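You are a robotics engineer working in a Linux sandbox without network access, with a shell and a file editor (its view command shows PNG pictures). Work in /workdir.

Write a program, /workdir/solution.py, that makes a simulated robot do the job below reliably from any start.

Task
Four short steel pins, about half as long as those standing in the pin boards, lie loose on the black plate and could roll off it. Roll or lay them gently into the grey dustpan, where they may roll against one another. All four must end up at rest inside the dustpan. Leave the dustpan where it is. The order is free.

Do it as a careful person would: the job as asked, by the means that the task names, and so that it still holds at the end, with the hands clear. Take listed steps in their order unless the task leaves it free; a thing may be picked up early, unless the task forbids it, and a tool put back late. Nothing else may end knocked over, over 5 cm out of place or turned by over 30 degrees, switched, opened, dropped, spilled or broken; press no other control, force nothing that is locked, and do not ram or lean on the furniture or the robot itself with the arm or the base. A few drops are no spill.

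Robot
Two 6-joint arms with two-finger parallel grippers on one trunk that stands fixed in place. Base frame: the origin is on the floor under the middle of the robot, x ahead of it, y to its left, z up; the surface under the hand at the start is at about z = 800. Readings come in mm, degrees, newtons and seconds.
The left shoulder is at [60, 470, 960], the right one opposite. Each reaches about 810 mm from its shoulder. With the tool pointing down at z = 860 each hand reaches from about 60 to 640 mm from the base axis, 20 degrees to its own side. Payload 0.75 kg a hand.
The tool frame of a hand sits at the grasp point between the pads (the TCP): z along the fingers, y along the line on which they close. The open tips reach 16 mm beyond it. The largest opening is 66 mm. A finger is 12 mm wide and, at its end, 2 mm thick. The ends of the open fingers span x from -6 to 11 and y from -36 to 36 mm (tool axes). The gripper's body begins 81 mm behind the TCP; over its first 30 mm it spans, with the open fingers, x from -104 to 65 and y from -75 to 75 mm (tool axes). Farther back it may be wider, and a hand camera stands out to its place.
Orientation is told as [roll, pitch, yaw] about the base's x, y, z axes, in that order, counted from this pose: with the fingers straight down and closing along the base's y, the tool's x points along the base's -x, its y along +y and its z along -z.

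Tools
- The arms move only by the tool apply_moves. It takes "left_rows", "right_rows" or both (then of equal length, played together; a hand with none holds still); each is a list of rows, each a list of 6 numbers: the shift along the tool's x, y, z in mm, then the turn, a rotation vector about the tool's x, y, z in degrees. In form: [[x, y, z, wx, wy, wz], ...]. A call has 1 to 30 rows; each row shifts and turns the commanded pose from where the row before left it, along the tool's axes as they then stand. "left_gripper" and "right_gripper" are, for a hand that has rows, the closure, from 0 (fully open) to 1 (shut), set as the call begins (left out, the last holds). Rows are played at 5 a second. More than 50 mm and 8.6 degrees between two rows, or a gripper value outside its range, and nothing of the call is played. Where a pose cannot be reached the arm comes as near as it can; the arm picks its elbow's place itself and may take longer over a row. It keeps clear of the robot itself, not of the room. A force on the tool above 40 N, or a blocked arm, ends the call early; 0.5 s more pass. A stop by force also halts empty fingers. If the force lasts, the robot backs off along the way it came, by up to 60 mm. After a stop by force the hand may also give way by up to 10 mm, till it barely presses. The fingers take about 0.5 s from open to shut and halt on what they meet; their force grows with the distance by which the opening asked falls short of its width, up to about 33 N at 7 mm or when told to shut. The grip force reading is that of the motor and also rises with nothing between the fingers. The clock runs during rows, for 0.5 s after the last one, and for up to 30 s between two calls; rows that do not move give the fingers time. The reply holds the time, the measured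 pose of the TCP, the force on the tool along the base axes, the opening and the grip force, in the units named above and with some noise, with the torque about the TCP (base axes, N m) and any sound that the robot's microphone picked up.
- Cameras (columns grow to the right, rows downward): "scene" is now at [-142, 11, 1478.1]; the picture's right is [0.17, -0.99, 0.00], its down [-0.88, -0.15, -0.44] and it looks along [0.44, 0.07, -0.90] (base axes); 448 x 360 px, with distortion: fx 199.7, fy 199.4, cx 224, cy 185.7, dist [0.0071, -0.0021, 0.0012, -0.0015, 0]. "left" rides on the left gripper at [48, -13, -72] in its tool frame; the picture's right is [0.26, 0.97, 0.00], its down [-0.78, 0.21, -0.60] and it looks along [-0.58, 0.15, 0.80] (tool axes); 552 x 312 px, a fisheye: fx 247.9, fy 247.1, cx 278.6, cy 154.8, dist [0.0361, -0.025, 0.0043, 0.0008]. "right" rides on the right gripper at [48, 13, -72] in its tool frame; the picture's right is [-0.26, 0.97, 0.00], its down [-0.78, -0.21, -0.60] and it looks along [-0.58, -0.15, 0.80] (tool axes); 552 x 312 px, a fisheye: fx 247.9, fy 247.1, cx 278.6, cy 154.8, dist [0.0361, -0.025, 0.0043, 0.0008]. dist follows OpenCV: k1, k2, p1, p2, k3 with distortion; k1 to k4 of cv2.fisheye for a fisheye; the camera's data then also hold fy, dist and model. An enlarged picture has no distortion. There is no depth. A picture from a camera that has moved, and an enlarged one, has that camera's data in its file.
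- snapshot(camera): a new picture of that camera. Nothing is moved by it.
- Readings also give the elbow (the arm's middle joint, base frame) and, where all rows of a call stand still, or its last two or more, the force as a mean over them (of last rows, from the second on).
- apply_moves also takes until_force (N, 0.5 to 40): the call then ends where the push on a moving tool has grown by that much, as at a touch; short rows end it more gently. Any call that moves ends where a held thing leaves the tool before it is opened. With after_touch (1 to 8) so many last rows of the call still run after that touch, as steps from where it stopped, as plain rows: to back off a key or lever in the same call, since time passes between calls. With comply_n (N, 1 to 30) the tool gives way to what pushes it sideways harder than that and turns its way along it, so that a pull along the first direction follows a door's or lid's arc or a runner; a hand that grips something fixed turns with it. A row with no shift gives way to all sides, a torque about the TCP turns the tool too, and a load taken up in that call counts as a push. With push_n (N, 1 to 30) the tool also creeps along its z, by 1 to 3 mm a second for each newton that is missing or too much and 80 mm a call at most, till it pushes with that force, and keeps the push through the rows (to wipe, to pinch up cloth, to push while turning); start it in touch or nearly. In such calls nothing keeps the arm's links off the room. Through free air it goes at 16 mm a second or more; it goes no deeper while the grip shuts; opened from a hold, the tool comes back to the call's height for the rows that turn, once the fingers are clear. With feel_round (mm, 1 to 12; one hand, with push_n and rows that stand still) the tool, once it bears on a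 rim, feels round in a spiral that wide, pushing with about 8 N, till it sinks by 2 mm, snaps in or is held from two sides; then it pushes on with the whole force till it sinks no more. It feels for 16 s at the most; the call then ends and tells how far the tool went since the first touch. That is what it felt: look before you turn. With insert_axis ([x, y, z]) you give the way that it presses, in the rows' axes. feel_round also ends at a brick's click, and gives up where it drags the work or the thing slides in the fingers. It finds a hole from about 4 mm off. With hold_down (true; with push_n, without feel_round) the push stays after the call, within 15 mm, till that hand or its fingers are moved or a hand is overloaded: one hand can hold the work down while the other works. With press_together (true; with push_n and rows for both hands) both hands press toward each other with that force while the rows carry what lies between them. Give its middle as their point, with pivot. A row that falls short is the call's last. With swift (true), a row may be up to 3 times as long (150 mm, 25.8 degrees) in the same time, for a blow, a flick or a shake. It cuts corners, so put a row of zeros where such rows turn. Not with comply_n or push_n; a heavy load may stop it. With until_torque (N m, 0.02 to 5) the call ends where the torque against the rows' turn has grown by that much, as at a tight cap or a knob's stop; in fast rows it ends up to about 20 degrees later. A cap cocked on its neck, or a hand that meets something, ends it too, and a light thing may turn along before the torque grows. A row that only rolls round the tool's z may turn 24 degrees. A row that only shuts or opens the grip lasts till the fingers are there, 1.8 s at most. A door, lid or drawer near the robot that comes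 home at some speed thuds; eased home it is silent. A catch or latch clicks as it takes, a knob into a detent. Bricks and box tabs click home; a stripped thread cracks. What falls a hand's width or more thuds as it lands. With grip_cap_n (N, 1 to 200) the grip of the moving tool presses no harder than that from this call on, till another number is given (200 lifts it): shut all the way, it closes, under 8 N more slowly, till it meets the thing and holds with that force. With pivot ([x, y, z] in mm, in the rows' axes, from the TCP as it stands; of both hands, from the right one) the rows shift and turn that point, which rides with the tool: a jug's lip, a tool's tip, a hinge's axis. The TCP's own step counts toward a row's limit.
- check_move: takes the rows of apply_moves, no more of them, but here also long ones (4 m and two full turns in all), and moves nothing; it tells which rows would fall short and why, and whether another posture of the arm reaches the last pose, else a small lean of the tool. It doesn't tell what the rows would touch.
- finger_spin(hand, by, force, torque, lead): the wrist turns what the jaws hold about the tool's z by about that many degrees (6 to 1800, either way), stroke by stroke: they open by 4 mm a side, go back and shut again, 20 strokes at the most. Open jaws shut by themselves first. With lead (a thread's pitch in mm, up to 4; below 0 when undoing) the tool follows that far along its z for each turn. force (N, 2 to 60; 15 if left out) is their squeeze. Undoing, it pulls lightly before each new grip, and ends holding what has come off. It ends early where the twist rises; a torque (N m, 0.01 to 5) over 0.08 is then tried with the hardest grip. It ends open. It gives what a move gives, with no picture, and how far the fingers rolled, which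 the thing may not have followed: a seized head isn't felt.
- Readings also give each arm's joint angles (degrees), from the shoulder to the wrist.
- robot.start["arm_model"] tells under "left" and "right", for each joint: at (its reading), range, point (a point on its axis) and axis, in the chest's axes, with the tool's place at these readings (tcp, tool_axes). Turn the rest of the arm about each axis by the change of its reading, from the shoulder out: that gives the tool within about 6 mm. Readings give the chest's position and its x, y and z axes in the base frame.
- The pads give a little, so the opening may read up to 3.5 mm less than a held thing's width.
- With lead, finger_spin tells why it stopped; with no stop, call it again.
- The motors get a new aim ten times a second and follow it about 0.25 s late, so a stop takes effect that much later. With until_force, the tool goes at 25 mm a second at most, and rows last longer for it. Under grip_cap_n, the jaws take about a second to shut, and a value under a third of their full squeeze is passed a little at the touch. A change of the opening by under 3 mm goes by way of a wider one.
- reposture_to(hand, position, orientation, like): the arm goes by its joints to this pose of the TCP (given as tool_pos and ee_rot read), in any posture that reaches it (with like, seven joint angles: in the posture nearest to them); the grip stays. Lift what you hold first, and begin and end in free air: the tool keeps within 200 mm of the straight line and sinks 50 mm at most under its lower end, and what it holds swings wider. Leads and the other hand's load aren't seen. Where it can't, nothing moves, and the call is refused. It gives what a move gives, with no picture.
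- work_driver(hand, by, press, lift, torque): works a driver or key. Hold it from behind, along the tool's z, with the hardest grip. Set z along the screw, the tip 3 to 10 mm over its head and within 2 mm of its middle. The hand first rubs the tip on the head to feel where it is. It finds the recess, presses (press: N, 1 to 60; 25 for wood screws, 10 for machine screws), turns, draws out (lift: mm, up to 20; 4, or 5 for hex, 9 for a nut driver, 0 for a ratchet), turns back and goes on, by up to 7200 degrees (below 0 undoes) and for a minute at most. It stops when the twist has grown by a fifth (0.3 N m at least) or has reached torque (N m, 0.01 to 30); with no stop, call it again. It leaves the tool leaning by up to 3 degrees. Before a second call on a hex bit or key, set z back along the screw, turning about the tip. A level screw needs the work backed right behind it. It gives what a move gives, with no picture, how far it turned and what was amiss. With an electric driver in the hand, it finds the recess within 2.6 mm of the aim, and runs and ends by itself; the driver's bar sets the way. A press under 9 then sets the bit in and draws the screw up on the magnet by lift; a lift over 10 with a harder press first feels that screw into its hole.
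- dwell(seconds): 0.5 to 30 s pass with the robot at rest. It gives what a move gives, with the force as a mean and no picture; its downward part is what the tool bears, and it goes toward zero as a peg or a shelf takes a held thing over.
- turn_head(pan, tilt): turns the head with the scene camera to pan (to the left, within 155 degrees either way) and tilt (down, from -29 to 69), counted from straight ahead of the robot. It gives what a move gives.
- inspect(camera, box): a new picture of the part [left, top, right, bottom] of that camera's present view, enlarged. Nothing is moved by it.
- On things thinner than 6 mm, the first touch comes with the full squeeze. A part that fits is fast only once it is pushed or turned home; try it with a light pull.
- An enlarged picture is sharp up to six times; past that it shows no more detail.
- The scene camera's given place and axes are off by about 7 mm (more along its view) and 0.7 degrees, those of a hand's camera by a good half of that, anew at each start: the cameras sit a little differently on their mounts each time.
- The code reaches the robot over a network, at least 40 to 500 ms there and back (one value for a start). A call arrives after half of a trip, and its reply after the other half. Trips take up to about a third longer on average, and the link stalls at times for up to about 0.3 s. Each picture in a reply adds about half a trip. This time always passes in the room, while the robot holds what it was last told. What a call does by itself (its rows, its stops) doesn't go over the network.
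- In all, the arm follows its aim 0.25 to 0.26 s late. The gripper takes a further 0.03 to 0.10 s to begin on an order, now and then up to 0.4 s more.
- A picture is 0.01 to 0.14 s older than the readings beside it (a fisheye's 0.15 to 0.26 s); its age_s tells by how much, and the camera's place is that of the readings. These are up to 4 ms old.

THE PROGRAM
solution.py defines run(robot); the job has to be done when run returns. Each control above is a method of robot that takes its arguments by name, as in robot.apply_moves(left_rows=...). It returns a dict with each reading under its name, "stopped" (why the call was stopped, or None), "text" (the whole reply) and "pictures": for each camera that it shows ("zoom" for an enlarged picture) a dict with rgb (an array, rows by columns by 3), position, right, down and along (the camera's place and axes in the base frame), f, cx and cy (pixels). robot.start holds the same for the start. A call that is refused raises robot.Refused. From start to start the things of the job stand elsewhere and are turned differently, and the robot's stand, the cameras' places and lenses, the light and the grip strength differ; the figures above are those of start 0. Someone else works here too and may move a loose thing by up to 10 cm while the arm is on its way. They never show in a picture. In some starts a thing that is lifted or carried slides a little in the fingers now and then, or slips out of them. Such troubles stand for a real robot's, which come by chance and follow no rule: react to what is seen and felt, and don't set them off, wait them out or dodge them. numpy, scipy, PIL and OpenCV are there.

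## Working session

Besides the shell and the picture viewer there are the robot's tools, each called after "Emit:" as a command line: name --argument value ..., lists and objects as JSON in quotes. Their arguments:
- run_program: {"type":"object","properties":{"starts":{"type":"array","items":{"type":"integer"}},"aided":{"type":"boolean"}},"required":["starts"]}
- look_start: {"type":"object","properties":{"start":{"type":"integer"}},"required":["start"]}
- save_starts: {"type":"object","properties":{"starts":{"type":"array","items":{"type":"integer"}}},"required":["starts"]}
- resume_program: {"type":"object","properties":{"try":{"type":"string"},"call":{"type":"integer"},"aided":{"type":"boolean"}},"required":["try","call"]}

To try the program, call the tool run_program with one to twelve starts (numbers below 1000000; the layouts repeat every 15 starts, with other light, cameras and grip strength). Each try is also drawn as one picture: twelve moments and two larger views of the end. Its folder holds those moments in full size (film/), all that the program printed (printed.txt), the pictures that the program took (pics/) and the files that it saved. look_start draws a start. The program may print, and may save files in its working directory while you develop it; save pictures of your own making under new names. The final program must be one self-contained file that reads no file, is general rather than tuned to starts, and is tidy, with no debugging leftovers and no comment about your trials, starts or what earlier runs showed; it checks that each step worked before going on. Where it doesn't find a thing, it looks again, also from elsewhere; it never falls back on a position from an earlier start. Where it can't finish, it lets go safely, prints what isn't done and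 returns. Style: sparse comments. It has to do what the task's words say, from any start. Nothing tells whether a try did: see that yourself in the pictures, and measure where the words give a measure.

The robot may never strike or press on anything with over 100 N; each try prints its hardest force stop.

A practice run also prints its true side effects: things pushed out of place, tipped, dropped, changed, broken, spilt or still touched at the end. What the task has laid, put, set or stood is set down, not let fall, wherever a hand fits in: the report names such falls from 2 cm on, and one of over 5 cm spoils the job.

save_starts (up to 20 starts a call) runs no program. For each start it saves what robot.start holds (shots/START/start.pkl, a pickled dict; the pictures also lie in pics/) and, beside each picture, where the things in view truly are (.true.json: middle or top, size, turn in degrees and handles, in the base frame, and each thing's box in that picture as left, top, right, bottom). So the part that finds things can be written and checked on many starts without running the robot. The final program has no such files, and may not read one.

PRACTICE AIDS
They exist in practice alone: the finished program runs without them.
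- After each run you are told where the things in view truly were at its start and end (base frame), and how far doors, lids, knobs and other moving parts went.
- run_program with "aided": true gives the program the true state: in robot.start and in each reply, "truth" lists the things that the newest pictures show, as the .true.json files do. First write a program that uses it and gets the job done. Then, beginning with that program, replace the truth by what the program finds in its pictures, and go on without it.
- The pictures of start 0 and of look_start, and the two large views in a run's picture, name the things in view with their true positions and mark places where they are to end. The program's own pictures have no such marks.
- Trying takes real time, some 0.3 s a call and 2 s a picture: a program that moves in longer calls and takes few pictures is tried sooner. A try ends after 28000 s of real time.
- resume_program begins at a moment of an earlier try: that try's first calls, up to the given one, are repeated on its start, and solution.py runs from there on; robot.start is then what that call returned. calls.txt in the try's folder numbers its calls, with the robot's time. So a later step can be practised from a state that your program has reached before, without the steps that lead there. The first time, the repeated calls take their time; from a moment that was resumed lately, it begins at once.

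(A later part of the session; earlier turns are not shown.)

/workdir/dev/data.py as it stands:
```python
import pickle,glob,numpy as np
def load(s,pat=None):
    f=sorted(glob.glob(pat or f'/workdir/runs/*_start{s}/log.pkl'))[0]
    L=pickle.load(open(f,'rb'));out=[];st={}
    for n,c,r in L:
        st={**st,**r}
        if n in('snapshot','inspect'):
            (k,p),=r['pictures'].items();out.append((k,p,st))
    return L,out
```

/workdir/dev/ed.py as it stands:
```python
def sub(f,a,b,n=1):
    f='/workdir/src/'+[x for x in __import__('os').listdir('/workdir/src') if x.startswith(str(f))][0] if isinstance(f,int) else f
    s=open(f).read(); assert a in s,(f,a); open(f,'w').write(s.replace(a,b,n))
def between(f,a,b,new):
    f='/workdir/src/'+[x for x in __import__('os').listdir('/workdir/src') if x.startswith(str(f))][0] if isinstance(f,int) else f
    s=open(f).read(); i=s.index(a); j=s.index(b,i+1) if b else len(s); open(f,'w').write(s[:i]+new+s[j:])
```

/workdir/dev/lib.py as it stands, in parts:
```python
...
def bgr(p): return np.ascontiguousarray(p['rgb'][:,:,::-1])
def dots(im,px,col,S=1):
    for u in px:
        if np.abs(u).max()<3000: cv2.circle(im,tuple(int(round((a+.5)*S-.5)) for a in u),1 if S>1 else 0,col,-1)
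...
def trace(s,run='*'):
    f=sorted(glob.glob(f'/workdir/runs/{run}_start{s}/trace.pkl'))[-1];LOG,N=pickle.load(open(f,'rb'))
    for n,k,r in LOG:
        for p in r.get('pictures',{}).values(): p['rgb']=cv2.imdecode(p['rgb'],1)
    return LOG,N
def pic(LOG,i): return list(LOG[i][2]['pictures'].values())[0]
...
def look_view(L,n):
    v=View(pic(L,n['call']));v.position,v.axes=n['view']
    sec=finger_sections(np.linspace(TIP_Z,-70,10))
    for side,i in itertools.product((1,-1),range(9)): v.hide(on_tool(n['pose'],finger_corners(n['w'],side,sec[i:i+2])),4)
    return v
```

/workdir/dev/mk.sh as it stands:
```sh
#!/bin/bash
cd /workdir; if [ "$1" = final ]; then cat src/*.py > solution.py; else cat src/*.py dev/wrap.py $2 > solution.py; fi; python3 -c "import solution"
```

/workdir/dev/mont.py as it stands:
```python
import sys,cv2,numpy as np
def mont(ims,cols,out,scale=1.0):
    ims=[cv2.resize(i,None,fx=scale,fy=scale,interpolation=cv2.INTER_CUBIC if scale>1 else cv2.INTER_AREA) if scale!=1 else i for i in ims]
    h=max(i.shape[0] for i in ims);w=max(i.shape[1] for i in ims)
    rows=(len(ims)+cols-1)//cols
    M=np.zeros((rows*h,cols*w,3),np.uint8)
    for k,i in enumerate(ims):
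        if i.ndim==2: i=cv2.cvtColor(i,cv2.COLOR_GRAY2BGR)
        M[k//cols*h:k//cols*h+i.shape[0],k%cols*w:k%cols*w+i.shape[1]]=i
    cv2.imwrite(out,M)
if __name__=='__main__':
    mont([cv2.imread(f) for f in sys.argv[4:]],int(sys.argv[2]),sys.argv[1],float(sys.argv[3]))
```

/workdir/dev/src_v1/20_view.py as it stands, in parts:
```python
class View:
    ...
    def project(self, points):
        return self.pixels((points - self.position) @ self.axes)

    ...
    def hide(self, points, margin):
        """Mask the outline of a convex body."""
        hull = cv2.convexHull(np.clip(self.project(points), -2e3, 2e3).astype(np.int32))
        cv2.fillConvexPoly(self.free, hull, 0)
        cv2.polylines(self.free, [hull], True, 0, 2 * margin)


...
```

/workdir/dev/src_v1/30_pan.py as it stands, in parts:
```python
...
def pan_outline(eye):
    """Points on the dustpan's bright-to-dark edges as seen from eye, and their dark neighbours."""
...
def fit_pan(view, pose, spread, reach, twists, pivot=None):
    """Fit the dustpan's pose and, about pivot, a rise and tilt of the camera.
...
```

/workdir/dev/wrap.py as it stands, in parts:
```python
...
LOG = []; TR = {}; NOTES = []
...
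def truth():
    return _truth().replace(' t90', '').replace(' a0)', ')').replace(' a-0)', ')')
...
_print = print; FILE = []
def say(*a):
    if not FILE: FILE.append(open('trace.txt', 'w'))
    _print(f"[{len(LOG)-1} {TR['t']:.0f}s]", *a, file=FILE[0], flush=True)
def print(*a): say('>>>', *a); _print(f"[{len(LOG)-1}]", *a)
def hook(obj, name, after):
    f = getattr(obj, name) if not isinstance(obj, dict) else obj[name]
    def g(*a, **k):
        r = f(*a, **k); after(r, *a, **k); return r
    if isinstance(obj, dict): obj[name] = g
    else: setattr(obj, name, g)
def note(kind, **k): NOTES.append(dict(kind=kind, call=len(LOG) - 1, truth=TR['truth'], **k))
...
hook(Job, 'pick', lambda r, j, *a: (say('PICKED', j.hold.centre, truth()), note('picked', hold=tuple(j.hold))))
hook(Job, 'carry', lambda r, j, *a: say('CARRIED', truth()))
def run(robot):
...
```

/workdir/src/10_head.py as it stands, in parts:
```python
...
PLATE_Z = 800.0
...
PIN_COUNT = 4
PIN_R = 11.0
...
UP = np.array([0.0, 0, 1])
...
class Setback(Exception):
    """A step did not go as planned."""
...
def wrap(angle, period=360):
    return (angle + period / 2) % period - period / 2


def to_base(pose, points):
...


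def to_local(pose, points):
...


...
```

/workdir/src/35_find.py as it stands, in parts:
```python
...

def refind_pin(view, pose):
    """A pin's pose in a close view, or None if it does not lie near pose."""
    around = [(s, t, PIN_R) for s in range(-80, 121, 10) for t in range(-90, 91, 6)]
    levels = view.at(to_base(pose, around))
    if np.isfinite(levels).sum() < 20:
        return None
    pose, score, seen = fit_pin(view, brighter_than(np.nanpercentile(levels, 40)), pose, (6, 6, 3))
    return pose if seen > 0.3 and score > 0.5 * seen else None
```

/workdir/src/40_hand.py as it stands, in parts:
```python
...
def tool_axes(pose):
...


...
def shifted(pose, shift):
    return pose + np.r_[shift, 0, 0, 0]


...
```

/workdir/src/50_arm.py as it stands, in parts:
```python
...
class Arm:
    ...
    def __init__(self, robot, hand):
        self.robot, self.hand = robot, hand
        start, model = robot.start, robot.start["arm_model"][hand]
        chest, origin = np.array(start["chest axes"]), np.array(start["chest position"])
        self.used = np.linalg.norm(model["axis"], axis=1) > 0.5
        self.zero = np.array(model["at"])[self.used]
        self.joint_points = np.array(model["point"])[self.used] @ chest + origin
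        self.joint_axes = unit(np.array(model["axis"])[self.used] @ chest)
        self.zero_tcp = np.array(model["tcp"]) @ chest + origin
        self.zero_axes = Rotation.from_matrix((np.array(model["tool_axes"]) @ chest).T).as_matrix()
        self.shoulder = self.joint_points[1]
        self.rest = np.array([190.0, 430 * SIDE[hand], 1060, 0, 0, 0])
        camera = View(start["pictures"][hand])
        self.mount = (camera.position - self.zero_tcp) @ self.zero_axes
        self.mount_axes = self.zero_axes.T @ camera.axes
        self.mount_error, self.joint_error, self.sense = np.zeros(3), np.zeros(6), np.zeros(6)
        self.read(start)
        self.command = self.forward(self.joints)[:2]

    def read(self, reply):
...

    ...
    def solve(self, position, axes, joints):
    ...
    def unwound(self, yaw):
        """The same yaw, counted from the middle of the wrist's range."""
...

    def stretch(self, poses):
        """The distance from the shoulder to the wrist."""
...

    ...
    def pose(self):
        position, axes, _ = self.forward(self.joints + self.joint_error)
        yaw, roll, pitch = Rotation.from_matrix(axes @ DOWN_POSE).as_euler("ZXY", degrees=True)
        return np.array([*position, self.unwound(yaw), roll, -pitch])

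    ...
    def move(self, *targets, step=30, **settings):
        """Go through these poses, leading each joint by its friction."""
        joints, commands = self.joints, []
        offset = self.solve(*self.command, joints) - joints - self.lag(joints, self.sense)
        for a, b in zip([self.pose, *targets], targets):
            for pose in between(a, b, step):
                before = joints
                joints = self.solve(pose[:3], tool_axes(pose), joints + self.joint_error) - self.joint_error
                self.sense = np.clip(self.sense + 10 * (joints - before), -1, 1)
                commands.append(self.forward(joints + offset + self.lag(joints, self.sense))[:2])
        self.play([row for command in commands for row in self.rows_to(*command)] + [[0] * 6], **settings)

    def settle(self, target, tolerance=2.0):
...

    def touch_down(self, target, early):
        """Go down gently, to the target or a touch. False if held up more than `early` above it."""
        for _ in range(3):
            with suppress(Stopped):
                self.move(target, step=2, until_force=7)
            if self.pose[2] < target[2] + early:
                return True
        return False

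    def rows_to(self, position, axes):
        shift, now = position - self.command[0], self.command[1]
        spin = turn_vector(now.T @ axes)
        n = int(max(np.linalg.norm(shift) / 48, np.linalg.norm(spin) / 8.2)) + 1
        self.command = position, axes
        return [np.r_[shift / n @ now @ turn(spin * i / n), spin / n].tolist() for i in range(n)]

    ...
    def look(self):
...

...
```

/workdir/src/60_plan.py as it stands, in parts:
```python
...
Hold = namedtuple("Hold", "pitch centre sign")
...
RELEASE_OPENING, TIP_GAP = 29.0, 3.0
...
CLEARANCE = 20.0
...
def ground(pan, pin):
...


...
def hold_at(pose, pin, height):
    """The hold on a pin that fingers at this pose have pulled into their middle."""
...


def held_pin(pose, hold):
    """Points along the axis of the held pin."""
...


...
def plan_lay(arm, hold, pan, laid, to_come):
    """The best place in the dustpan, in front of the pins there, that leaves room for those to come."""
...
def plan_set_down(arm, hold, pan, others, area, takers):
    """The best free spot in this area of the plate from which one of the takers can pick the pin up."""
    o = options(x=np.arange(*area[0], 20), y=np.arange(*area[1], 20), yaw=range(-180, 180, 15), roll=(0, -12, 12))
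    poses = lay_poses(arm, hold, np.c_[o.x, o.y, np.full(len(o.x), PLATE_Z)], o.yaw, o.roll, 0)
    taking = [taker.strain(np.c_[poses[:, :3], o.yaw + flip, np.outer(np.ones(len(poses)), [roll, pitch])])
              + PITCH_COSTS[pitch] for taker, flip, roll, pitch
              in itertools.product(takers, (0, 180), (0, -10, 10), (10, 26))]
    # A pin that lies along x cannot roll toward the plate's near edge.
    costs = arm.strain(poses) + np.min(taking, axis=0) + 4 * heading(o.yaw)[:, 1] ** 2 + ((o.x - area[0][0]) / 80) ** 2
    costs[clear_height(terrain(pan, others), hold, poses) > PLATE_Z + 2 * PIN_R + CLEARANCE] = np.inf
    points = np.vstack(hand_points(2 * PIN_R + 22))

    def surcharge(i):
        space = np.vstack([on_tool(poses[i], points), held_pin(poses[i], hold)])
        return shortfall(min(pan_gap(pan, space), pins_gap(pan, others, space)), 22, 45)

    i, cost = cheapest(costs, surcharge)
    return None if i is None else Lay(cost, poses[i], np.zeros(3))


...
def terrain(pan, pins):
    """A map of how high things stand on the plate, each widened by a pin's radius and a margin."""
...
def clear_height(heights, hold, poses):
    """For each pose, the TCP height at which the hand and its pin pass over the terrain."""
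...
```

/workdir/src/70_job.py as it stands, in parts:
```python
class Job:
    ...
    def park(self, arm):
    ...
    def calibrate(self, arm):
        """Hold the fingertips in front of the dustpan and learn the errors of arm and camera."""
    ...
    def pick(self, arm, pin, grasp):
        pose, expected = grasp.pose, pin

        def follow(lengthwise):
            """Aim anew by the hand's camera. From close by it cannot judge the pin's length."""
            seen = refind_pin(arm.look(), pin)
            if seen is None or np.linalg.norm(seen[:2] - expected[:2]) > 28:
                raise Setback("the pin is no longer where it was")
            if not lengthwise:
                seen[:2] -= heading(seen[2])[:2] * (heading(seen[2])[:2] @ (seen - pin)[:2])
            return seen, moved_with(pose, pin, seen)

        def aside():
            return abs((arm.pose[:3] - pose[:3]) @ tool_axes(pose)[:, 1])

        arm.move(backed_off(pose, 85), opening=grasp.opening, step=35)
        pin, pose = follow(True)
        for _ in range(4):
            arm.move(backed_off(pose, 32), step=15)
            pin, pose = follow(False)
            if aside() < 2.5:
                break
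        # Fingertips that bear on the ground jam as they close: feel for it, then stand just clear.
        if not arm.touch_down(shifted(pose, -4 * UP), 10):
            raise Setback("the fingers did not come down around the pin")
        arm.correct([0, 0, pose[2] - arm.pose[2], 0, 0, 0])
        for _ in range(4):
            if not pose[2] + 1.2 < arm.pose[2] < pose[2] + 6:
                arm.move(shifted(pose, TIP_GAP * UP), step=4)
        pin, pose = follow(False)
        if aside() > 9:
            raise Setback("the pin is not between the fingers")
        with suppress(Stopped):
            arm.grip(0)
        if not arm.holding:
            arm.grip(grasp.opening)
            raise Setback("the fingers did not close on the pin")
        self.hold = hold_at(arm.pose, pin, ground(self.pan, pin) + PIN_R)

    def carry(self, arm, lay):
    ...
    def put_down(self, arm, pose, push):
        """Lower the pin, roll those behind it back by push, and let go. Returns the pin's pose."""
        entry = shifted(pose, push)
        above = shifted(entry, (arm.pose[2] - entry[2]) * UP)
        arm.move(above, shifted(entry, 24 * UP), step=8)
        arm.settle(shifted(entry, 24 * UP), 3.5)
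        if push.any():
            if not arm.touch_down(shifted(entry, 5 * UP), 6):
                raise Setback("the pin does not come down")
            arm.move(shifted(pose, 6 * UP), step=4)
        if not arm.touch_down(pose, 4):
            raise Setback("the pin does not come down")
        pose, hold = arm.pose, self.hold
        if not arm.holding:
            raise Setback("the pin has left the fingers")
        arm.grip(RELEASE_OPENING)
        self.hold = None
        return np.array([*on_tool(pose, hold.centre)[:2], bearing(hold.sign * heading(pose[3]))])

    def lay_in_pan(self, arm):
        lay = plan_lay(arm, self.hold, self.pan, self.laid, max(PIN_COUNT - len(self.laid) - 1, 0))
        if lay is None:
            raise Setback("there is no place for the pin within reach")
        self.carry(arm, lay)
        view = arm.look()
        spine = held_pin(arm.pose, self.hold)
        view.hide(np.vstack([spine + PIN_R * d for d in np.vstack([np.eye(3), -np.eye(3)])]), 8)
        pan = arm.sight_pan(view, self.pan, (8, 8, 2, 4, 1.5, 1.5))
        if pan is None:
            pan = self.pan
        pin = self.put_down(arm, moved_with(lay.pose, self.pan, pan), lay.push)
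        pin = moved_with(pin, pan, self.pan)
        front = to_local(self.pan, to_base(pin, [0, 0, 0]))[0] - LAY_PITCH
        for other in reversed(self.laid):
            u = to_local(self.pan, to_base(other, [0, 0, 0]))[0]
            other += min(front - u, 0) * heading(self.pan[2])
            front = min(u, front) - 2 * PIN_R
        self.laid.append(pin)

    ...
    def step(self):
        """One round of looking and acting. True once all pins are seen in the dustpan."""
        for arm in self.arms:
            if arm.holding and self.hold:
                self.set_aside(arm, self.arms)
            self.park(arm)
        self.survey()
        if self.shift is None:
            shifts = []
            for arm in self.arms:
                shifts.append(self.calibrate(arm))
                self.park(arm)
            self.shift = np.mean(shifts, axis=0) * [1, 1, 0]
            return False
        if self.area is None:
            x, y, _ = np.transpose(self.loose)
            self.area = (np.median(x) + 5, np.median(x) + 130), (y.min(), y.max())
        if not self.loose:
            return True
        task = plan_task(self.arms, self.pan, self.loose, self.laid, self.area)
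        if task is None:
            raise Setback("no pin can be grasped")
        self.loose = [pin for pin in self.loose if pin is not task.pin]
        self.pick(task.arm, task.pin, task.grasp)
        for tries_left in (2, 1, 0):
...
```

```bash
cd /workdir && cat runs/012_start4/trace.txt | cut -c1-230 | sed -n 16,42p; python3 - <<'E'
exec(open('dev/lib.py').read())
L,N=trace(4,'012');print(L[31][2]['text'][:700]);print(L[31][1])
E
```

```text
[19 30s]    move r [ 299.5 -202.6  849.6   -1.2    0.    33. ] err [1.  0.9 0.6 0.1 0.1 0.2] F8 Fz8 w44.1 
[20 30s]    refind [ 308.6 -200.9   -1.2] exp [ 300.5 -202.6   -1.2]
[21 35s]    STOP stopped in row 19 (right hand): the force on the tool changed by as much as was asked; the commanded pose now  [ 300.  -201.8  819.8   -1.1    0.    33.3] F [-0.4, -3.6, 0.4] st301 pan[365. 140. 179.] (306,300,11)
[22 36s]    move r [ 299.5 -200.7  820.6   -1.2    0.    33. ] err [ 0.4  0.5  2.6 -0.3  0.5 -0. ] F11 Fz-11 w44.3 
[23 36s]    refind [ 310.1 -200.2   -1. ] exp [ 300.6 -200.7   -1.2]
[24 38s]    grip 0 20.9 pan[365. 140. 179.] (306,300,11) (305,-201,11 a-1) (306,380,11) (306,-280,11)
[24 38s] PICKED [ 6.1 -0.  11.2] pan[365. 140. 179.] (306,300,11) (305,-201,11 a-1) (306,380,11) (306,-280,11)
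[25 40s]    move r [ 299.7 -199.8  843.7   -1.6    0.5   32.9] err [-0.3 -1.  -2.4  0.1 -0.2  0.1] F13 Fz-12 w20.9 
[27 53s]    move r [362.8 120.6 848.1  89.2 -18.   32.9] err [-0.7 -0.8 -2.   0.2 -0.1 -0.5] F18 Fz2 w20.9 
[27 53s] CARRIED pan[365. 140. 179.] (306,300,11) in(-3,12,39) (306,380,11) (306,-280,11)
[28 53s]    sight None exp [ 362.1  142.  -180.8] jerr [-0.   1.4 -1.6 -0.4  2.4 -1.2]
[29 55s]    move r [362.8 120.6 852.2  89.2 -18.   32.9] err [ 0.6 -0.9 -3.6  0.4  0.4 -0.4] F11 Fz-11 w20.9 
[30 56s]    move r [362.8 120.6 852.2  89.2 -18.   32.9] err [-0.1  0.5 -0.2 -0.3  0.1  0. ] F29 Fz-6 w20.9 
[31 58s]    STOP stopped in row 4 (right hand): the force on the tool changed by as much as was asked; the commanded pose now l [361.3 119.6 847.4  89.1 -18.1  32.8] F [-5.7, -12.2, -1.5] st544 pan[365. 140. 179.] (306,300,11) in(
[32 60s]    STOP stopped in row 3 (right hand): the force on the tool changed by as much as was asked; the commanded pose now l [361.3 119.7 847.4  89.1 -18.2  32.8] F [-0.8, -1.8, 1.4] st544 pan[365. 140. 179.] (306,300,11) in(-2
[33 61s]    STOP stopped in row 2 (right hand): the force on the tool changed by as much as was asked; the commanded pose now l [361.4 119.8 847.4  89.1 -18.2  32.8] F [-1.6, -3.1, 0.1] st544 pan[365. 140. 179.] (306,300,11) in(-2
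[33 61s] >>> Looking again: the pin does not come down.
[33 61s] >>> Looking again: there is no free spot on the plate within reach.
[33 61s] >>> Looking again: there is no free spot on the plate within reach.
[33 61s] >>> Looking again: there is no free spot on the plate within reach.
[33 61s] >>> Looking again: there is no free spot on the plate within reach.
[33 61s] >>> Looking again: there is no free spot on the plate within reach.
[33 61s] >>> Looking again: there is no free spot on the plate within reach.
[33 61s] >>> Looking again: there is no free spot on the plate within reach.
[33 61s] >>> Looking again: there is no free spot on the plate within reach.
[33 61s] >>> Looking again: there is no free spot on the plate within reach.
[33 61s] >>> Looking again: there is no free spot on the plate within reach.
time: 58.5
left_tool_pos: [192.1, 432.9, 1060.2]
left_ee_rot: [1.1, 0.3, -0.3]
left_wrist_force: [0.3, 0.1, 0.4]
left_ft_torque: [-0.04, 0.02, -0.07]
left_grip_width: 29.8
left_grasp_force: 0.0
left_joint angles: [17.1, -42.4, 0.0, 125.1, -1.0, 97.9, 16.6]
left_elbow: [-91.7, 517.1, 1221.3]
right_tool_pos: [361.4, 121.3, 857.4]
right_ee_rot: [-21.8, -33.3, 99.6]
right_wrist_force: [-5.7, -12.2, -1.5]
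right_ft_torque: [0.37, -0.16, -0.01]
right_grip_width: 20.9
right_grasp_force: 32.8
right_joint angles: [62.9, 46.6, 0.0, 65.0, 0.8, 29.3, -30.7]
right_elbow: [177.9, -240.2, 1121.8]
right joints allow a turn about the tool's z of: [200.0, -140.0]
chest position: [0.0, -0.0, 959.9]
chest axes: 
{'right_rows': [[16.276910814957812, 9.124491442987368, 16.556020920251733, -0.9850914634427538, 1.6908142371648738, -0.056813749501757216], [5.007117298933358, 2.7461847770270555, 5.421734859221285, -0.25799883605239626, 0.4306716739296831, -0.07072925277338278], [1.1464732092891352, 0.5548827215648172, 1.4990826295008313, -0.004886520010600826, -0.0056512467989839514, -0.07567334572225393], [1.1456225974987109, 0.5559287046437494, 1.4991674857097508, -0.004837049729794229, -0.00564948981269659, -0.0757941260055809], [1.144745436207994, 0.5568702168395732, 1.4992550721546265, -0.004740095178717382, -0.005644531281427419, -0.014171681899930543], [1.1444929165355342, 0.5566670731022965, 1.4993448694246625, -0.00468621126343619, -0.005636514488341278, -0.002193459589351705], [1.1443655974826608, 0.5562454149691233, 1.4994372848993482, -0.004641745953380394, -0.00562784553104891, -0.0018733319149794648], [1.1442448324010221, 0.5558178282227871, 1.4995324230379665, -0.00459671853585614, -0.005618954055917287, -0.0015496398238044556], [1.1441306268083262, 0.5553842286168893, 1.4996302932803223, -0.004551124696361994, -0.005609838094412671, -0.0012223472611888253], [1.1446439319939052, 0.5539402409702364, 1.4997309723315029, -0.004216984880985316, -0.0054224383972398095, -0.0015615451230529278], [1.1617003266723354, 0.5257967170084733, 1.4998343134840415, 0.003777143079975486, -0.0004884536982674648, -0.01994297496980544], [1.1612761399936322, 0.5260758046412335, 1.4999665405611038, 0.003789420555940811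, -0.00048259088471075737, -0.01995128435760402], [0, 0, 0, 0, 0, 0]], 'until_force': 7}
```

```bash
cd /workdir && cat > dev/c5.py <<'E'
exec(open('dev/lib.py').read())
ims=[]
for s,run in ((0,'012'),(2,'012'),(4,'012')):
    L,N=trace(s,run)
    for i,n in enumerate(N):
        if n['kind']=='sight' and N[i-1]['kind']=='look' and len(ims)<6 and n['call']<90:
            v=look_view(L,N[i-1]);hold=Hold(*[m for m in N[:i] if m['kind']=='picked'][-1]['hold']);pan=[m for m in N[:i] if m['kind']=='survey'][-1]['pan']
            spine=held_pin(N[i-1]['pose'],hold);v.hide(np.vstack([spine + PIN_R * d for d in np.vstack([np.eye(3), -np.eye(3)])]), 8)
            fit,share,count=fit_pan(v,pan,np.array((8, 8, 2, 4, 1.5, 1.5)),45,(-5,0,5),N[i-1]['pose'][:3]);print(s,n['call'],fit-np.r_[pan,0,0,0],round(share,2),count)
            im=bgr(pic(L,n['call']));pts,_=pan_outline(to_local(pan,v.position));dots(im,v.project(to_base(pan,pts)),(0,0,255),1.0001);dots(im,v.project(spine),(0,255,0),1.0001);ims.append(im)
while len(ims)%2: ims.append(0*ims[0])
cv2.imwrite('dev/m1.png',np.vstack([np.hstack(ims[i:i+2]) for i in range(0,len(ims),2)]))
E
python3 dev/c5.py
```

```text
0 28 [-0.6  1.2 -0.5  4.7 -0.3  1.2] 0.93 65
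0 58 [  9.7  -2.9   2.5 -10.2   2.8   4.3] 0.18 10
0 87 [  9.1  -2.7   0.8 -12.1   2.    5.6] 0.53 27
2 28 [-1.3  4.9  0.2  3.8  0.2 -0. ] 1.0 76
4 28 [ 2.8  0.  -0.6  3.9  0.5 -0.1] 0.69 35
```

View /workdir/dev/m1.png

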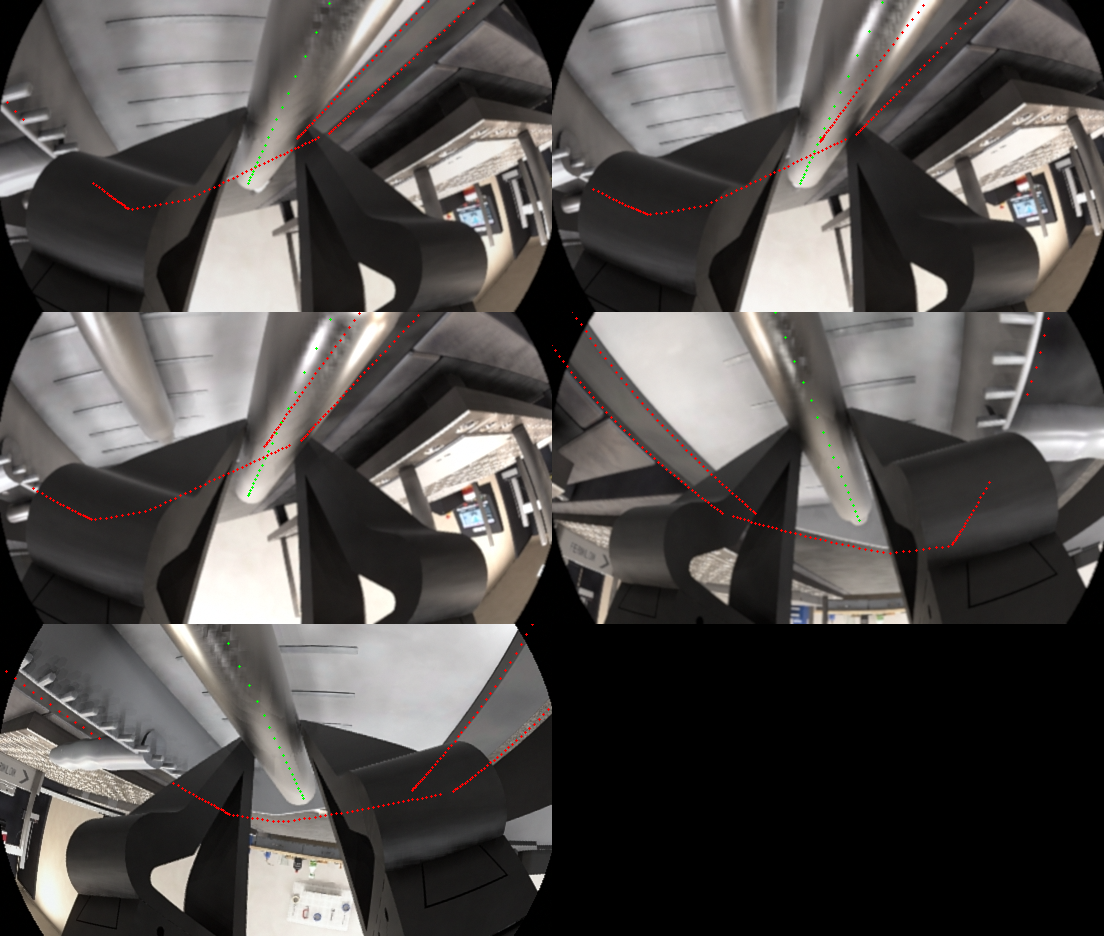

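```bash
cd /workdir && python3 - <<'E'
exec(open('/workdir/dev/ed.py').read())
sub(60,'costs[clear_height(terrain(pan, others), hold, poses) > PLATE_Z + 2 * PIN_R + CLEARANCE] = np.inf','costs[clear_height(terrain(pan, others), hold, poses) > poses[:, 2] + CLEARANCE + 1] = np.inf')
between(50,'    def touch_down','    def rows_to','''    def touch_down(self, target):
        """Go down gently, to the target or a touch. Friction must first settle on the way down."""
        self.move(shifted(target, 18 * UP), step=4)
        for _ in range(2):
            if self.pose[2] > target[2] + 10:
                with suppress(Stopped):
                    self.move(target, step=2, until_force=7)

''')
between(70,'        # Fingertips that bear','        pin, pose = follow(False)\n        if aside() > 9','''        # Fingertips that bear on the ground jam as they close: feel for it, then stand just clear.
        arm.touch_down(shifted(pose, -5 * UP))
        error = arm.pose[2] - pose[2]
        if error > 7:
            raise Setback("the fingers did not come down around the pin")
        for _ in range(4):
            if not 1.2 < arm.pose[2] - pose[2] - error < 6:
                arm.move(shifted(pose, (error + TIP_GAP) * UP), step=4)
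''')
sub(70,'''        def follow(lengthwise):
            """Aim anew by the hand's camera. From close by it cannot judge the pin's length."""
            seen = refind_pin(arm.look(), pin)
''','''        def follow(lengthwise, rise=0):
            """Aim anew by the hand's camera. From close by it cannot judge the pin's length."""
            seen = refind_pin(arm.look(), pin, height + rise)
''')
sub(70,'''        pose, expected = grasp.pose, pin
''','''        pose, expected = grasp.pose, pin
        height = ground(self.pan, pin) + PIN_R
''')
sub(70,'''        pin, pose = follow(False)
        if aside() > 9''','''        pin, pose = follow(False, error)
        if aside() > 9''')
sub(70,'hold_at(arm.pose, pin, ground(self.pan, pin) + PIN_R)','hold_at(arm.pose, pin, height + error)')
sub(35,'def refind_pin(view, pose):','def refind_pin(view, pose, height):')
sub(35,'pose, (6, 6, 3))','pose, (6, 6, 3), height)')
between(70,'        entry = shifted(pose, push)','        pose, hold = arm.pose','''        entry = shifted(pose, push)
        arm.settle(shifted(entry, (arm.pose[2] - entry[2]) * UP), 4)
        arm.move(shifted(entry, 6 * UP), step=5)
        if push.any():
            arm.move(shifted(pose, 6 * UP), step=4)
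        for _ in range(2):
            if arm.pose[2] > pose[2] + 2.5:
                arm.move(pose, step=3)
        if arm.pose[2] > pose[2] + 8:
            raise Setback("the pin does not come down")
''')
between(70,'        lay = plan_lay(arm, self.hold, self.pan','        front = to_local','''        lay = plan_lay(arm, self.hold, self.pan, self.laid, max(PIN_COUNT - len(self.laid) - 1, 0))
        if lay is None:
            raise Setback("there is no place for the pin within reach")
        self.carry(arm, lay)
        pin = self.put_down(arm, lay.pose, lay.push)
''')
# per-arm offset: the arm's frame is aligned with the scene's at the dustpan
between(70,'        if self.shift is None:\n            shifts','        if self.area is None','''        if self.shift is None:
            shifts = []
            for arm in self.arms:
                shifts.append(self.calibrate(arm))
                self.park(arm)
            self.shift = np.mean(shifts, axis=0) * [1, 1, 0]
            for arm, shift in zip(self.arms, shifts):
                arm.origin = (self.shift - shift) * [1, 1, 0]
            return False
''')
sub(50,'''        self.mount_error, self.joint_error, self.sense = np.zeros(3), np.zeros(6), np.zeros(6)
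''','''        self.mount_error, self.origin = np.zeros(3), np.zeros(3)
        self.joint_error, self.sense = np.zeros(6), np.zeros(6)
''')
sub(50,'return np.array([*position, self.unwound(yaw), roll, -pitch])','return np.array([*position + self.origin, self.unwound(yaw), roll, -pitch])')
sub(50,'self.solve(pose[:3], tool_axes(pose), joints','self.solve(pose[:3] - self.origin, tool_axes(pose), joints')
sub('dev/wrap.py',"hook(Job, 'carry', lambda r, j, *a: say('CARRIED', truth()))","""def after_carry(r, j, a, lay):
    q = held_pin(a.pose, j.hold).mean(axis=0); say('CARRIED believed', to_local(j.pan, q), truth()); note('carried', mid=q, pan=j.pan, hand=a.hand, pose=a.pose, stretch=a.stretch(a.pose), hold=tuple(j.hold))
hook(Job, 'carry', after_carry)""")
sub('dev/wrap.py',"def print(*a): say('>>>', *a); _print(f\"[{len(LOG)-1}]\", *a)","def print(*a):\n    say('>>>', *a)\n    if TR.get('last') != a: _print(f\"[{len(LOG)-1}]\", *a)\n    TR['last'] = a")
E
dev/mk.sh
```

```text
(no output)
```

Emit:
run_program --starts '[0,2,4,8,10]' --aided true

```text
start 0: the program ran to its end; ended at 462 s after 255 calls; force stops 0; side effects: none; picture: runs/013_start0/film.png
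truly, at the start (base frame, mm): short locating pin middle [306.0, 250.0, 811.0], turned -90.0 degrees; dustpan top [473.0, -88.0, 805.0], turned -5.0 degrees; short locating pin middle [305.0, -250.0, 811.0], turned -90.0 degrees; short locating pin middle [306.0, 330.0, 811.0], turned -90.0 degrees; short locating pin middle [305.0, -330.0, 811.0], turned -90.0 degrees; dustpan middle [435.0, -85.0, 832.0], turned -5.0 degrees; locating pin middle [693.0, -197.0, 1010.0], turned -90.0 degrees
truly, at the end (base frame, mm): short locating pin middle [410.0, -60.0, 814.0], turned 172.0 degrees; dustpan top [473.0, -88.0, 805.0], turned -5.0 degrees; short locating pin middle [438.0, -85.0, 814.0], turned -7.0 degrees; short locating pin middle [329.0, 79.0, 811.0], turned -75.0 degrees; short locating pin middle [488.0, -92.0, 815.0], turned -5.0 degrees; dustpan middle [435.0, -85.0, 832.0], turned -5.0 degrees
truly, parts that move: long blank flange turns from -100 (shut) to 100 (open) degrees: 0 at the start, 0 to 0 on the way, 0 at the end; long blank flange turns from -100 (shut) to 100 (open) degrees: -0 at the start, -0 to -0 on the way, -0 at the end
[109] Looking again: the fingers did not come down around the pin.
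[194] Looking again: the fingers did not close on the pin.
[207] Looking again: the fingers did not come down around the pin.
[240] Looking again: the fingers did not close on the pin.
[255] Looking again: the fingers did not come down around the pin.
[255] Not done.
[255] END pan[473. -88.  -5.] in(-65,22,14 a-3) in(-35,-0,14 a-2) (329,79,11 a15) in(15,-3,15) maxF 29

start 2: the program ran to its end; ended at 278 s after 161 calls; force stops 0; side effects: none; picture: runs/013_start2/film.png
truly, at the start (base frame, mm): short locating pin middle [356.0, 200.0, 811.0], turned -90.0 degrees; dustpan top [551.0, -114.0, 805.0], turned 1.0 degrees; short locating pin middle [356.0, -300.0, 811.0], turned -90.0 degrees; short locating pin middle [356.0, 280.0, 811.0], turned -90.0 degrees; short locating pin middle [356.0, -380.0, 811.0], turned -90.0 degrees; dustpan middle [513.0, -115.0, 832.0], turned 1.0 degrees; locating pin middle [743.0, -247.0, 1010.0], turned -90.0 degrees; marker pen middle [600.0, -470.0, 809.0], turned -90.0 degrees
truly, at the end (base frame, mm): short locating pin middle [528.0, -115.0, 815.0], turned 179.0 degrees; dustpan top [551.0, -114.0, 805.0], turned 1.0 degrees; short locating pin middle [599.0, -114.0, 815.0], turned 0.0 degrees; short locating pin middle [506.0, -114.0, 814.0], turned 179.0 degrees
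truly, parts that move: long blank flange turns from -100 (shut) to 100 (open) degrees: 0 at the start, 0 to 0 on the way, 0 at the end; long blank flange turns from -100 (shut) to 100 (open) degrees: -0 at the start, -0 to -0 on the way, -0 at the end; long blank flange turns from -100 (shut) to 100 (open) degrees: 0 at the start, 0 to 0 on the way, 0 at the end
[44] Looking again: the pin is no longer where it was.
[161] All four pins lie in the dustpan.
[161] END pan[ 551. -114.    1.] in(-23,-1,15 a-2) in(-68,4,14 a-1) in(48,-1,15 a-1) in(-45,1,14 a-2) maxF 31

start 4: the program ran to its end; ended at 126 s after 74 calls; force stops 0; side effects: none; picture: runs/013_start4/film.png
truly, at the start (base frame, mm): short locating pin middle [306.0, 300.0, 811.0], turned -90.0 degrees; dustpan top [365.0, 140.0, 805.0], turned 179.0 degrees; short locating pin middle [306.0, -200.0, 811.0], turned -90.0 degrees; short locating pin middle [306.0, 380.0, 811.0], turned -90.0 degrees; short locating pin middle [306.0, -280.0, 811.0], turned -90.0 degrees; dustpan middle [403.0, 139.0, 832.0], turned 179.0 degrees; locating pin middle [693.0, -147.0, 1010.0], turned -90.0 degrees
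truly, at the end (base frame, mm): short locating pin middle [306.0, 300.0, 811.0], turned -90.0 degrees; dustpan top [365.0, 140.0, 805.0], turned 179.0 degrees; short locating pin middle [434.0, 120.0, 814.0], turned -1.0 degrees; short locating pin middle [306.0, 380.0, 811.0], turned -90.0 degrees; short locating pin middle [336.0, 118.0, 815.0], turned -1.0 degrees; dustpan middle [403.0, 139.0, 832.0], turned 179.0 degrees; locating pin middle [693.0, -147.0, 1010.0], turned -90.0 degrees; marker pen middle [550.0, -370.0, 809.0], turned -90.0 degrees
[62] Looking again: the right arm is out of reach.
[74] Not done.
[74] END pan[365. 140. 179.] (306,300,11) in(-69,19,14) (306,380,11) in(29,23,15) maxF 24

start 8: the program ran to its end; ended at 339 s after 188 calls; force stops 0; side effects: none; picture: runs/013_start8/film.png
truly, at the start (base frame, mm): short locating pin middle [356.0, 250.0, 811.0], turned -90.0 degrees; dustpan top [536.0, 17.0, 805.0], turned -27.0 degrees; short locating pin middle [356.0, -250.0, 811.0], turned -90.0 degrees; short locating pin middle [356.0, 330.0, 811.0], turned -90.0 degrees; short locating pin middle [356.0, -330.0, 811.0], turned -90.0 degrees; dustpan middle [503.0, 35.0, 832.0], turned -27.0 degrees; locating pin middle [743.0, -197.0, 1010.0], turned -90.0 degrees
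truly, at the end (base frame, mm): short locating pin middle [517.0, 38.0, 814.0], turned -30.0 degrees; dustpan top [536.0, 17.0, 805.0], turned -27.0 degrees; short locating pin middle [523.0, 5.0, 814.0], turned 150.0 degrees; short locating pin middle [586.0, -22.0, 815.0], turned -26.0 degrees; short locating pin middle [541.0, -8.0, 815.0], turned -30.0 degrees
truly, parts that move: long blank flange turns from -100 (shut) to 100 (open) degrees: 0 at the start, 0 to 0 on the way, 0 at the end; long blank flange turns from -100 (shut) to 100 (open) degrees: -0 at the start, -0 to -0 on the way, -0 at the end
[121] Looking again: the pin does not come down.
[188] All four pins lie in the dustpan.
[188] END pan[536.  17. -27.] in(-26,10,14 a-3) in(-6,-17,14 a-3) in(62,-12,15 a1) in(16,-20,15 a-3) maxF 29

start 10: the program ran to its end; ended at 321 s after 198 calls; force stops 0; side effects: none; picture: runs/013_start10/film.png
truly, at the start (base frame, mm): short locating pin middle [406.0, 250.0, 811.0], turned -90.0 degrees; dustpan top [533.0, -38.0, 805.0], turned -105.0 degrees; short locating pin middle [405.0, -250.0, 811.0], turned -90.0 degrees; short locating pin middle [406.0, 330.0, 811.0], turned -90.0 degrees; short locating pin middle [405.0, -330.0, 811.0], turned -90.0 degrees; dustpan middle [543.0, -1.0, 832.0], turned -105.0 degrees
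truly, at the end (base frame, mm): short locating pin middle [529.0, 17.0, 814.0], turned 75.0 degrees; dustpan top [532.0, -39.0, 805.0], turned -105.0 degrees; short locating pin middle [535.0, -36.0, 815.0], turned -104.0 degrees; short locating pin middle [522.0, -7.0, 815.0], turned 76.0 degrees; short locating pin middle [522.0, -85.0, 815.0], turned 75.0 degrees
[45] Looking again: the pin is no longer where it was.
[67] Looking again: the pin does not come down.
[125] Looking again: the right arm is out of reach.
[146] Looking again: the pin does not come down.
[171] Looking again: stopped in row 12 (right hand): the held thing left the tool; the commanded pose is now the measured one.
[198] All four pins lie in the dustpan.
[198] END pan[ 532.  -39. -105.] in(-53,-17,14) in(-4,2,15 a1) in(-28,-18,15 a1) in(47,2,15) maxF 33
```

```bash
cd /workdir && cat > dev/t.sh <<'E'
#!/bin/bash
# t.sh run start from to : trace lines by call number
awk -v a=$3 -v b=$4 '{ if (match($0,/^\[[0-9]+/)) n=substr($0,2,RLENGTH-1)+0; if (n>=a && n<=b) print }' /workdir/runs/$1_start$2/trace.txt | sed 's/the commanded pose.*measured one//; s/stopped in row/row/; s/the force on the tool changed by as much as was asked; the commanded pose now [a-z ]*/touch /; s/  */ /g' | cut -c1-${5:-210}
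E
chmod +x dev/t.sh; dev/t.sh 013 0 96 125; dev/t.sh 013 0 180 208
```

```text
[96 192s] grip 29.0 29.1 pan[473. -88. -5.] in(-65,22,14 a-3) in(-35,-0,14 a-2) (329,75,11 a16) in(15,-3,15)
[97 194s] move l [326.8 71.8 851.1 14.9 -0.2 0.4] err [-0.4 1.1 -4.5 0. 0.5 -0.1] F10 Fz-10 w29.1 
[98 196s] move l [326.1 72.4 910. 15. 0.4 0.3] err [-0. -1.1 1.5 -0.1 -0.2 -0.3] F9 Fz-9 w29.1 
[99 200s] move l [ 190. 430. 1060. 0. 0. 0.] err [-1.8 -3. -0.5 -0.1 -0.7 1.1] F6 Fz-4 w29.1 
[102 200s] SURVEY [475.2 -86.1 -5.6] loose [328.3 75.9 15.2] laid [-39.5 13.4 -0.5] [-17.5 0.2 0.1] [13.6 -0. -0. ] 
 truth pan[473. -88. -5.] in(-65,22,14 a-3) in(-35,-0,14 a-2) (329,74,11 a16) in(15,-3,15)
[102 200s] TASK right [328.3 75.9 15.2] cost29 [328.2 74. 821.4 15.2 10. 18. ] 44.0
[103 206s] move r [332.1 59.7 905.1 15.2 10. 18. ] err [ 1.7 -2.9 -11.8 -0.4 -1.3 -0.7] F25 Fz-2 w44.0 
[104 206s] refind [321.7 79.2 15.2] exp [328.3 75.9 15.2]
[105 208s] move r [323.1 71.9 852.9 15.2 10. 18. ] err [1.8 0.3 2.8 0.2 0.3 0.3] F6 Fz6 w44.0 
[106 208s] refind [321.2 79. 14.5] exp [321.7 79.2 15.2]
[107 211s] move r [321.6 77.2 834.4 14.5 10. 18. ] err [-0.5 2.5 -0.6 0. 0.1 -0. ] F26 Fz0 w44.0 
[108 213s] STOP row 3 (right hand): touch [320. 78.9 832.4 14.4 10. 17.9] F [-6.0, -16.4, -2.6] st547 pan[473. -88. -5.] in(-65,22,14 a-3) in(-35,-0,14 a-2) (329,74,11 a16) in(15,-3,15)
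[109 214s] STOP row 3 (right hand): touch [320. 79.4 831.9 14.5 10.2 18. ] F [-0.5, -2.0, -1.8] st546 pan[473. -88. -5.] in(-65,22,14 a-3) in(-35,-0,14 a-2) (329,74,11 a16) in(15,-3,15)
[109 214s] >>> Looking again: the fingers did not come down around the pin.
[110 216s] move r [321.3 74.3 861.4 14.5 10.2 18. ] err [-0.9 -1.3 5.1 0.3 -0.2 0. ] F8 Fz-8 w44.0 
[111 218s] move r [308.5 61.9 910. 14.7 10. 18. ] err [2.2 2. 3.5 0.1 0.6 0.6] F25 Fz-2 w44.0 
[112 222s] move r [ 190. -430. 1060. 0. 0. 0.] err [-1. -1.4 -5.1 -0.4 1.5 0.3] F9 Fz-8 w44.0 
[115 222s] SURVEY [475.2 -86.1 -5.6] loose [328.3 75.9 15.2] laid [-39.5 13.4 -0.5] [-17.5 0.2 0.1] [13.6 -0. -0. ] 
 truth pan[473. -88. -5.] in(-65,22,14 a-3) in(-35,-0,14 a-2) (329,74,11 a16) in(15,-3,15)
[115 222s] TASK right [328.3 75.9 15.2] cost29 [328.2 74. 821.4 15.2 10. 18. ] 44.0
[116 229s] move r [332.1 59.7 905.1 15.2 10. 18. ] err [-18.3 10. 1. 0.4 -0.6 0.2] F25 Fz-2 w44.0 
[117 229s] refind [322.3 78.9 15.2] exp [328.3 75.9 15.2]
[118 231s] move r [323.6 71.6 852.9 15.2 10. 18. ] err [ 0.8 0.9 0.5 -0. 0.1 0.2] F7 Fz5 w44.0 
[119 231s] refind [320.7 78.9 14.5] exp [322.3 78.9 15.2]
[120 234s] move r [322.1 77.3 834.4 14.5 10. 18. ] err [-1.5 -0.1 -0.4 0.2 -0.1 -0.1] F19 Fz3 w44.0 
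[121 235s] STOP row 4 (right hand): touch [320.3 77.6 829.9 14.5 10.2 17.9] F [-5.9, -16.3, -2.3] st545 pan[473. -88. -5.] in(-65,22,14 a-3) in(-35,-0,14 a-2) (329,74,11 a16) in(15,-3,15)
[122 238s] STOP row 8 (right hand): touch [322.5 81.1 829.8 14.8 11.1 18.8] F [-0.4, -0.7, -1.8] st545 pan[473. -88. -5.] in(-65,22,14 a-3) in(-35,-0,14 a-2) (329,74,11 a16) in(15,-3,15)
[122 238s] >>> Looking again: the fingers did not come down around the pin.
[123 240s] move r [323.9 75.5 859.3 14.8 11.1 18.8] err [ 1.2 -0.1 8.1 0.3 0.5 0.6] F26 Fz-4 w44.0 
[124 241s] move r [312.6 63. 910. 15.1 11.5 19.4] err [-0.4 0.4 1.1 0.1 -0. 0. ] F22 Fz-3 w44.0 
[125 246s] move r [ 190. -430. 1060. 0. 0. 0.] err [ 1.3 -1. -1.8 -0.3 1.3 -0.2] F9 Fz-8 w44.0 
[180 336s] SURVEY [475.2 -86.1 -5.6] loose [328.3 75.9 15. ] laid [-39.5 13.4 -0.5] [-17.5 0.2 0.1] [13.6 -0. -0. ] 
 truth pan[473. -88. -5.] in(-65,22,14 a-3) in(-35,-0,14 a-2) (329,74,11 a16) in(15,-3,15)
[180 336s] TASK right [328.3 75.9 15. ] cost29 [328.2 74. 821.4 15. 10. 18. ] 44.0
[181 344s] move r [332. 59.7 905.1 15. 10. 18. ] err [-20. 11.5 0.5 0.7 -0.3 0.5] F25 Fz-2 w44.0 
[182 344s] refind [322.2 79.3 14.2] exp [328.3 75.9 15. ]
[183 346s] move r [323.4 72. 852.9 14.2 10. 18. ] err [ 0.1 1.3 2.3 -0. 0.3 0.4] F8 Fz7 w44.0 
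[184 346s] refind [320.7 78.9 14.8] exp [322.2 79.3 14.2]
[185 348s] move r [322.1 77.4 834.4 14.8 10. 18. ] err [-0.2 0. -0.9 -0.1 0. -0.1] F16 Fz2 w44.0 
[186 350s] STOP row 4 (right hand): touch [321.9 77.8 828.2 14.7 10. 18. ] F [-0.1, 0.4, -1.9] st546 pan[473. -88. -5.] in(-65,22,14 a-3) in(-35,-0,14 a-2) (329,74,11 a16) in(15,-3,15)
[187 352s] STOP row 3 (right hand): touch [322. 78.2 828.4 14.6 10.2 18. ] F [1.7, 1.9, -0.9] st545 pan[473. -88. -5.] in(-65,22,14 a-3) in(-35,-0,14 a-2) (329,74,11 a16) in(15,-3,15)
[188 353s] move r [322.1 77.4 831.4 14.8 10. 18. ] err [-0. 0.3 7.9 -0.2 0.3 0.2] F14 Fz-7 w44.0 
[189 354s] move r [322.1 77.4 831.4 14.8 10. 18. ] err [0.3 0.1 3.2 0.3 0.4 0.6] F8 Fz5 w44.0 
[190 355s] move r [322.1 77.4 831.4 14.8 10. 18. ] err [-0.1 -0.6 -2. 0.1 -0.4 -0.1] F25 Fz2 w44.0 
[191 357s] move r [322.1 77.4 831.4 14.8 10. 18. ] err [-0.1 0.6 -1.1 -0.2 0. -0.1] F18 Fz-5 w44.0 
[192 357s] refind [306.8 74.9 15. ] exp [322.2 79.3 14.8]
[193 359s] grip 0 0.0 pan[473. -88. -5.] in(-65,22,14 a-3) in(-35,-0,14 a-2) (326,88,11 a16) in(15,-3,15)
[194 361s] grip 44.0 43.9 pan[473. -88. -5.] in(-65,22,14 a-3) in(-35,-0,14 a-2) (326,88,11 a16) in(15,-3,15)
[194 361s] >>> Looking again: the fingers did not close on the pin.
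[195 363s] move r [323.8 74. 868.2 14.5 10.9 18.1] err [ -1.5 -3.5 -12.8 0.1 -1.6 -0.9] F10 Fz-10 w43.9 
[196 364s] move r [307.9 57.5 910. 14.6 9.3 17.3] err [ 1.5 1.6 4.4 -0. 0.7 0.7] F25 Fz-3 w43.9 
[197 368s] move r [ 190. -430. 1060. 0. 0. 0.] err [ 1. -0.1 0. 0.3 1.6 -0.2] F9 Fz-9 w43.9 
[200 368s] SURVEY [475.2 -86.2 -5.6] loose [325.5 89.8 15. ] laid [-39.5 13.4 -0.5] [-17.5 0.2 0.1] [13.6 -0. -0. ] 
 truth pan[473. -88. -5.] in(-65,22,14 a-3) in(-35,-0,14 a-2) (326,88,11 a16) in(15,-3,15)
[200 368s] TASK right [325.5 89.8 15. ] cost30 [323.8 87.4 821.6 15. 10. 26. ] 44.0
[201 375s] move r [327.6 73.2 905.3 15. 10. 26. ] err [-19.9 7.9 1.9 0.6 0.1 0.4] F24 Fz-2 w43.9 
[202 375s] refind [318.2 93.7 14.2] exp [325.5 89.8 15. ]
[203 378s] move r [317.9 85.9 853.1 14.2 10. 26. ] err [ 0.8 1.8 0.9 -0.1 0.1 0.2] F16 Fz3 w43.9 
[204 378s] refind [318.8 93.4 14.8] exp [318.2 93.7 14.2]
[205 380s] move r [316.6 90.9 834.6 14.8 10. 26. ] err [ 0.3 0.4 1.1 -0.1 0.1 0.3] F15 Fz5 w43.9 
[206 382s] STOP row 5 (right hand): touch [315. 91.3 828.7 14.9 10. 25.9] F [-4.3, -13.8, -3.1] st541 pan[473. -88. -5.] in(-65,22,14 a-3) in(-35,-0,14 a-2) (326,88,11 a16) in(15,-3,15)
[207 384s] STOP row 6 (right hand): touch [316. 93.6 829.8 15.1 10.7 26.3] F [3.4, 9.1, -0.3] st541 pan[473. -88. -5.] in(-65,22,14 a-3) in(-35,-0,14 a-2) (326,88,11 a16) in(15,-3,15)
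[207 384s] >>> Looking again: the fingers did not come down around the pin.
[208 386s] move r [317.5 88.2 859.3 15.1 10.7 26.3] err [ 0.3 -0.9 8. -0.3 -0. -0.1] F24 Fz-4 w43.9 
```

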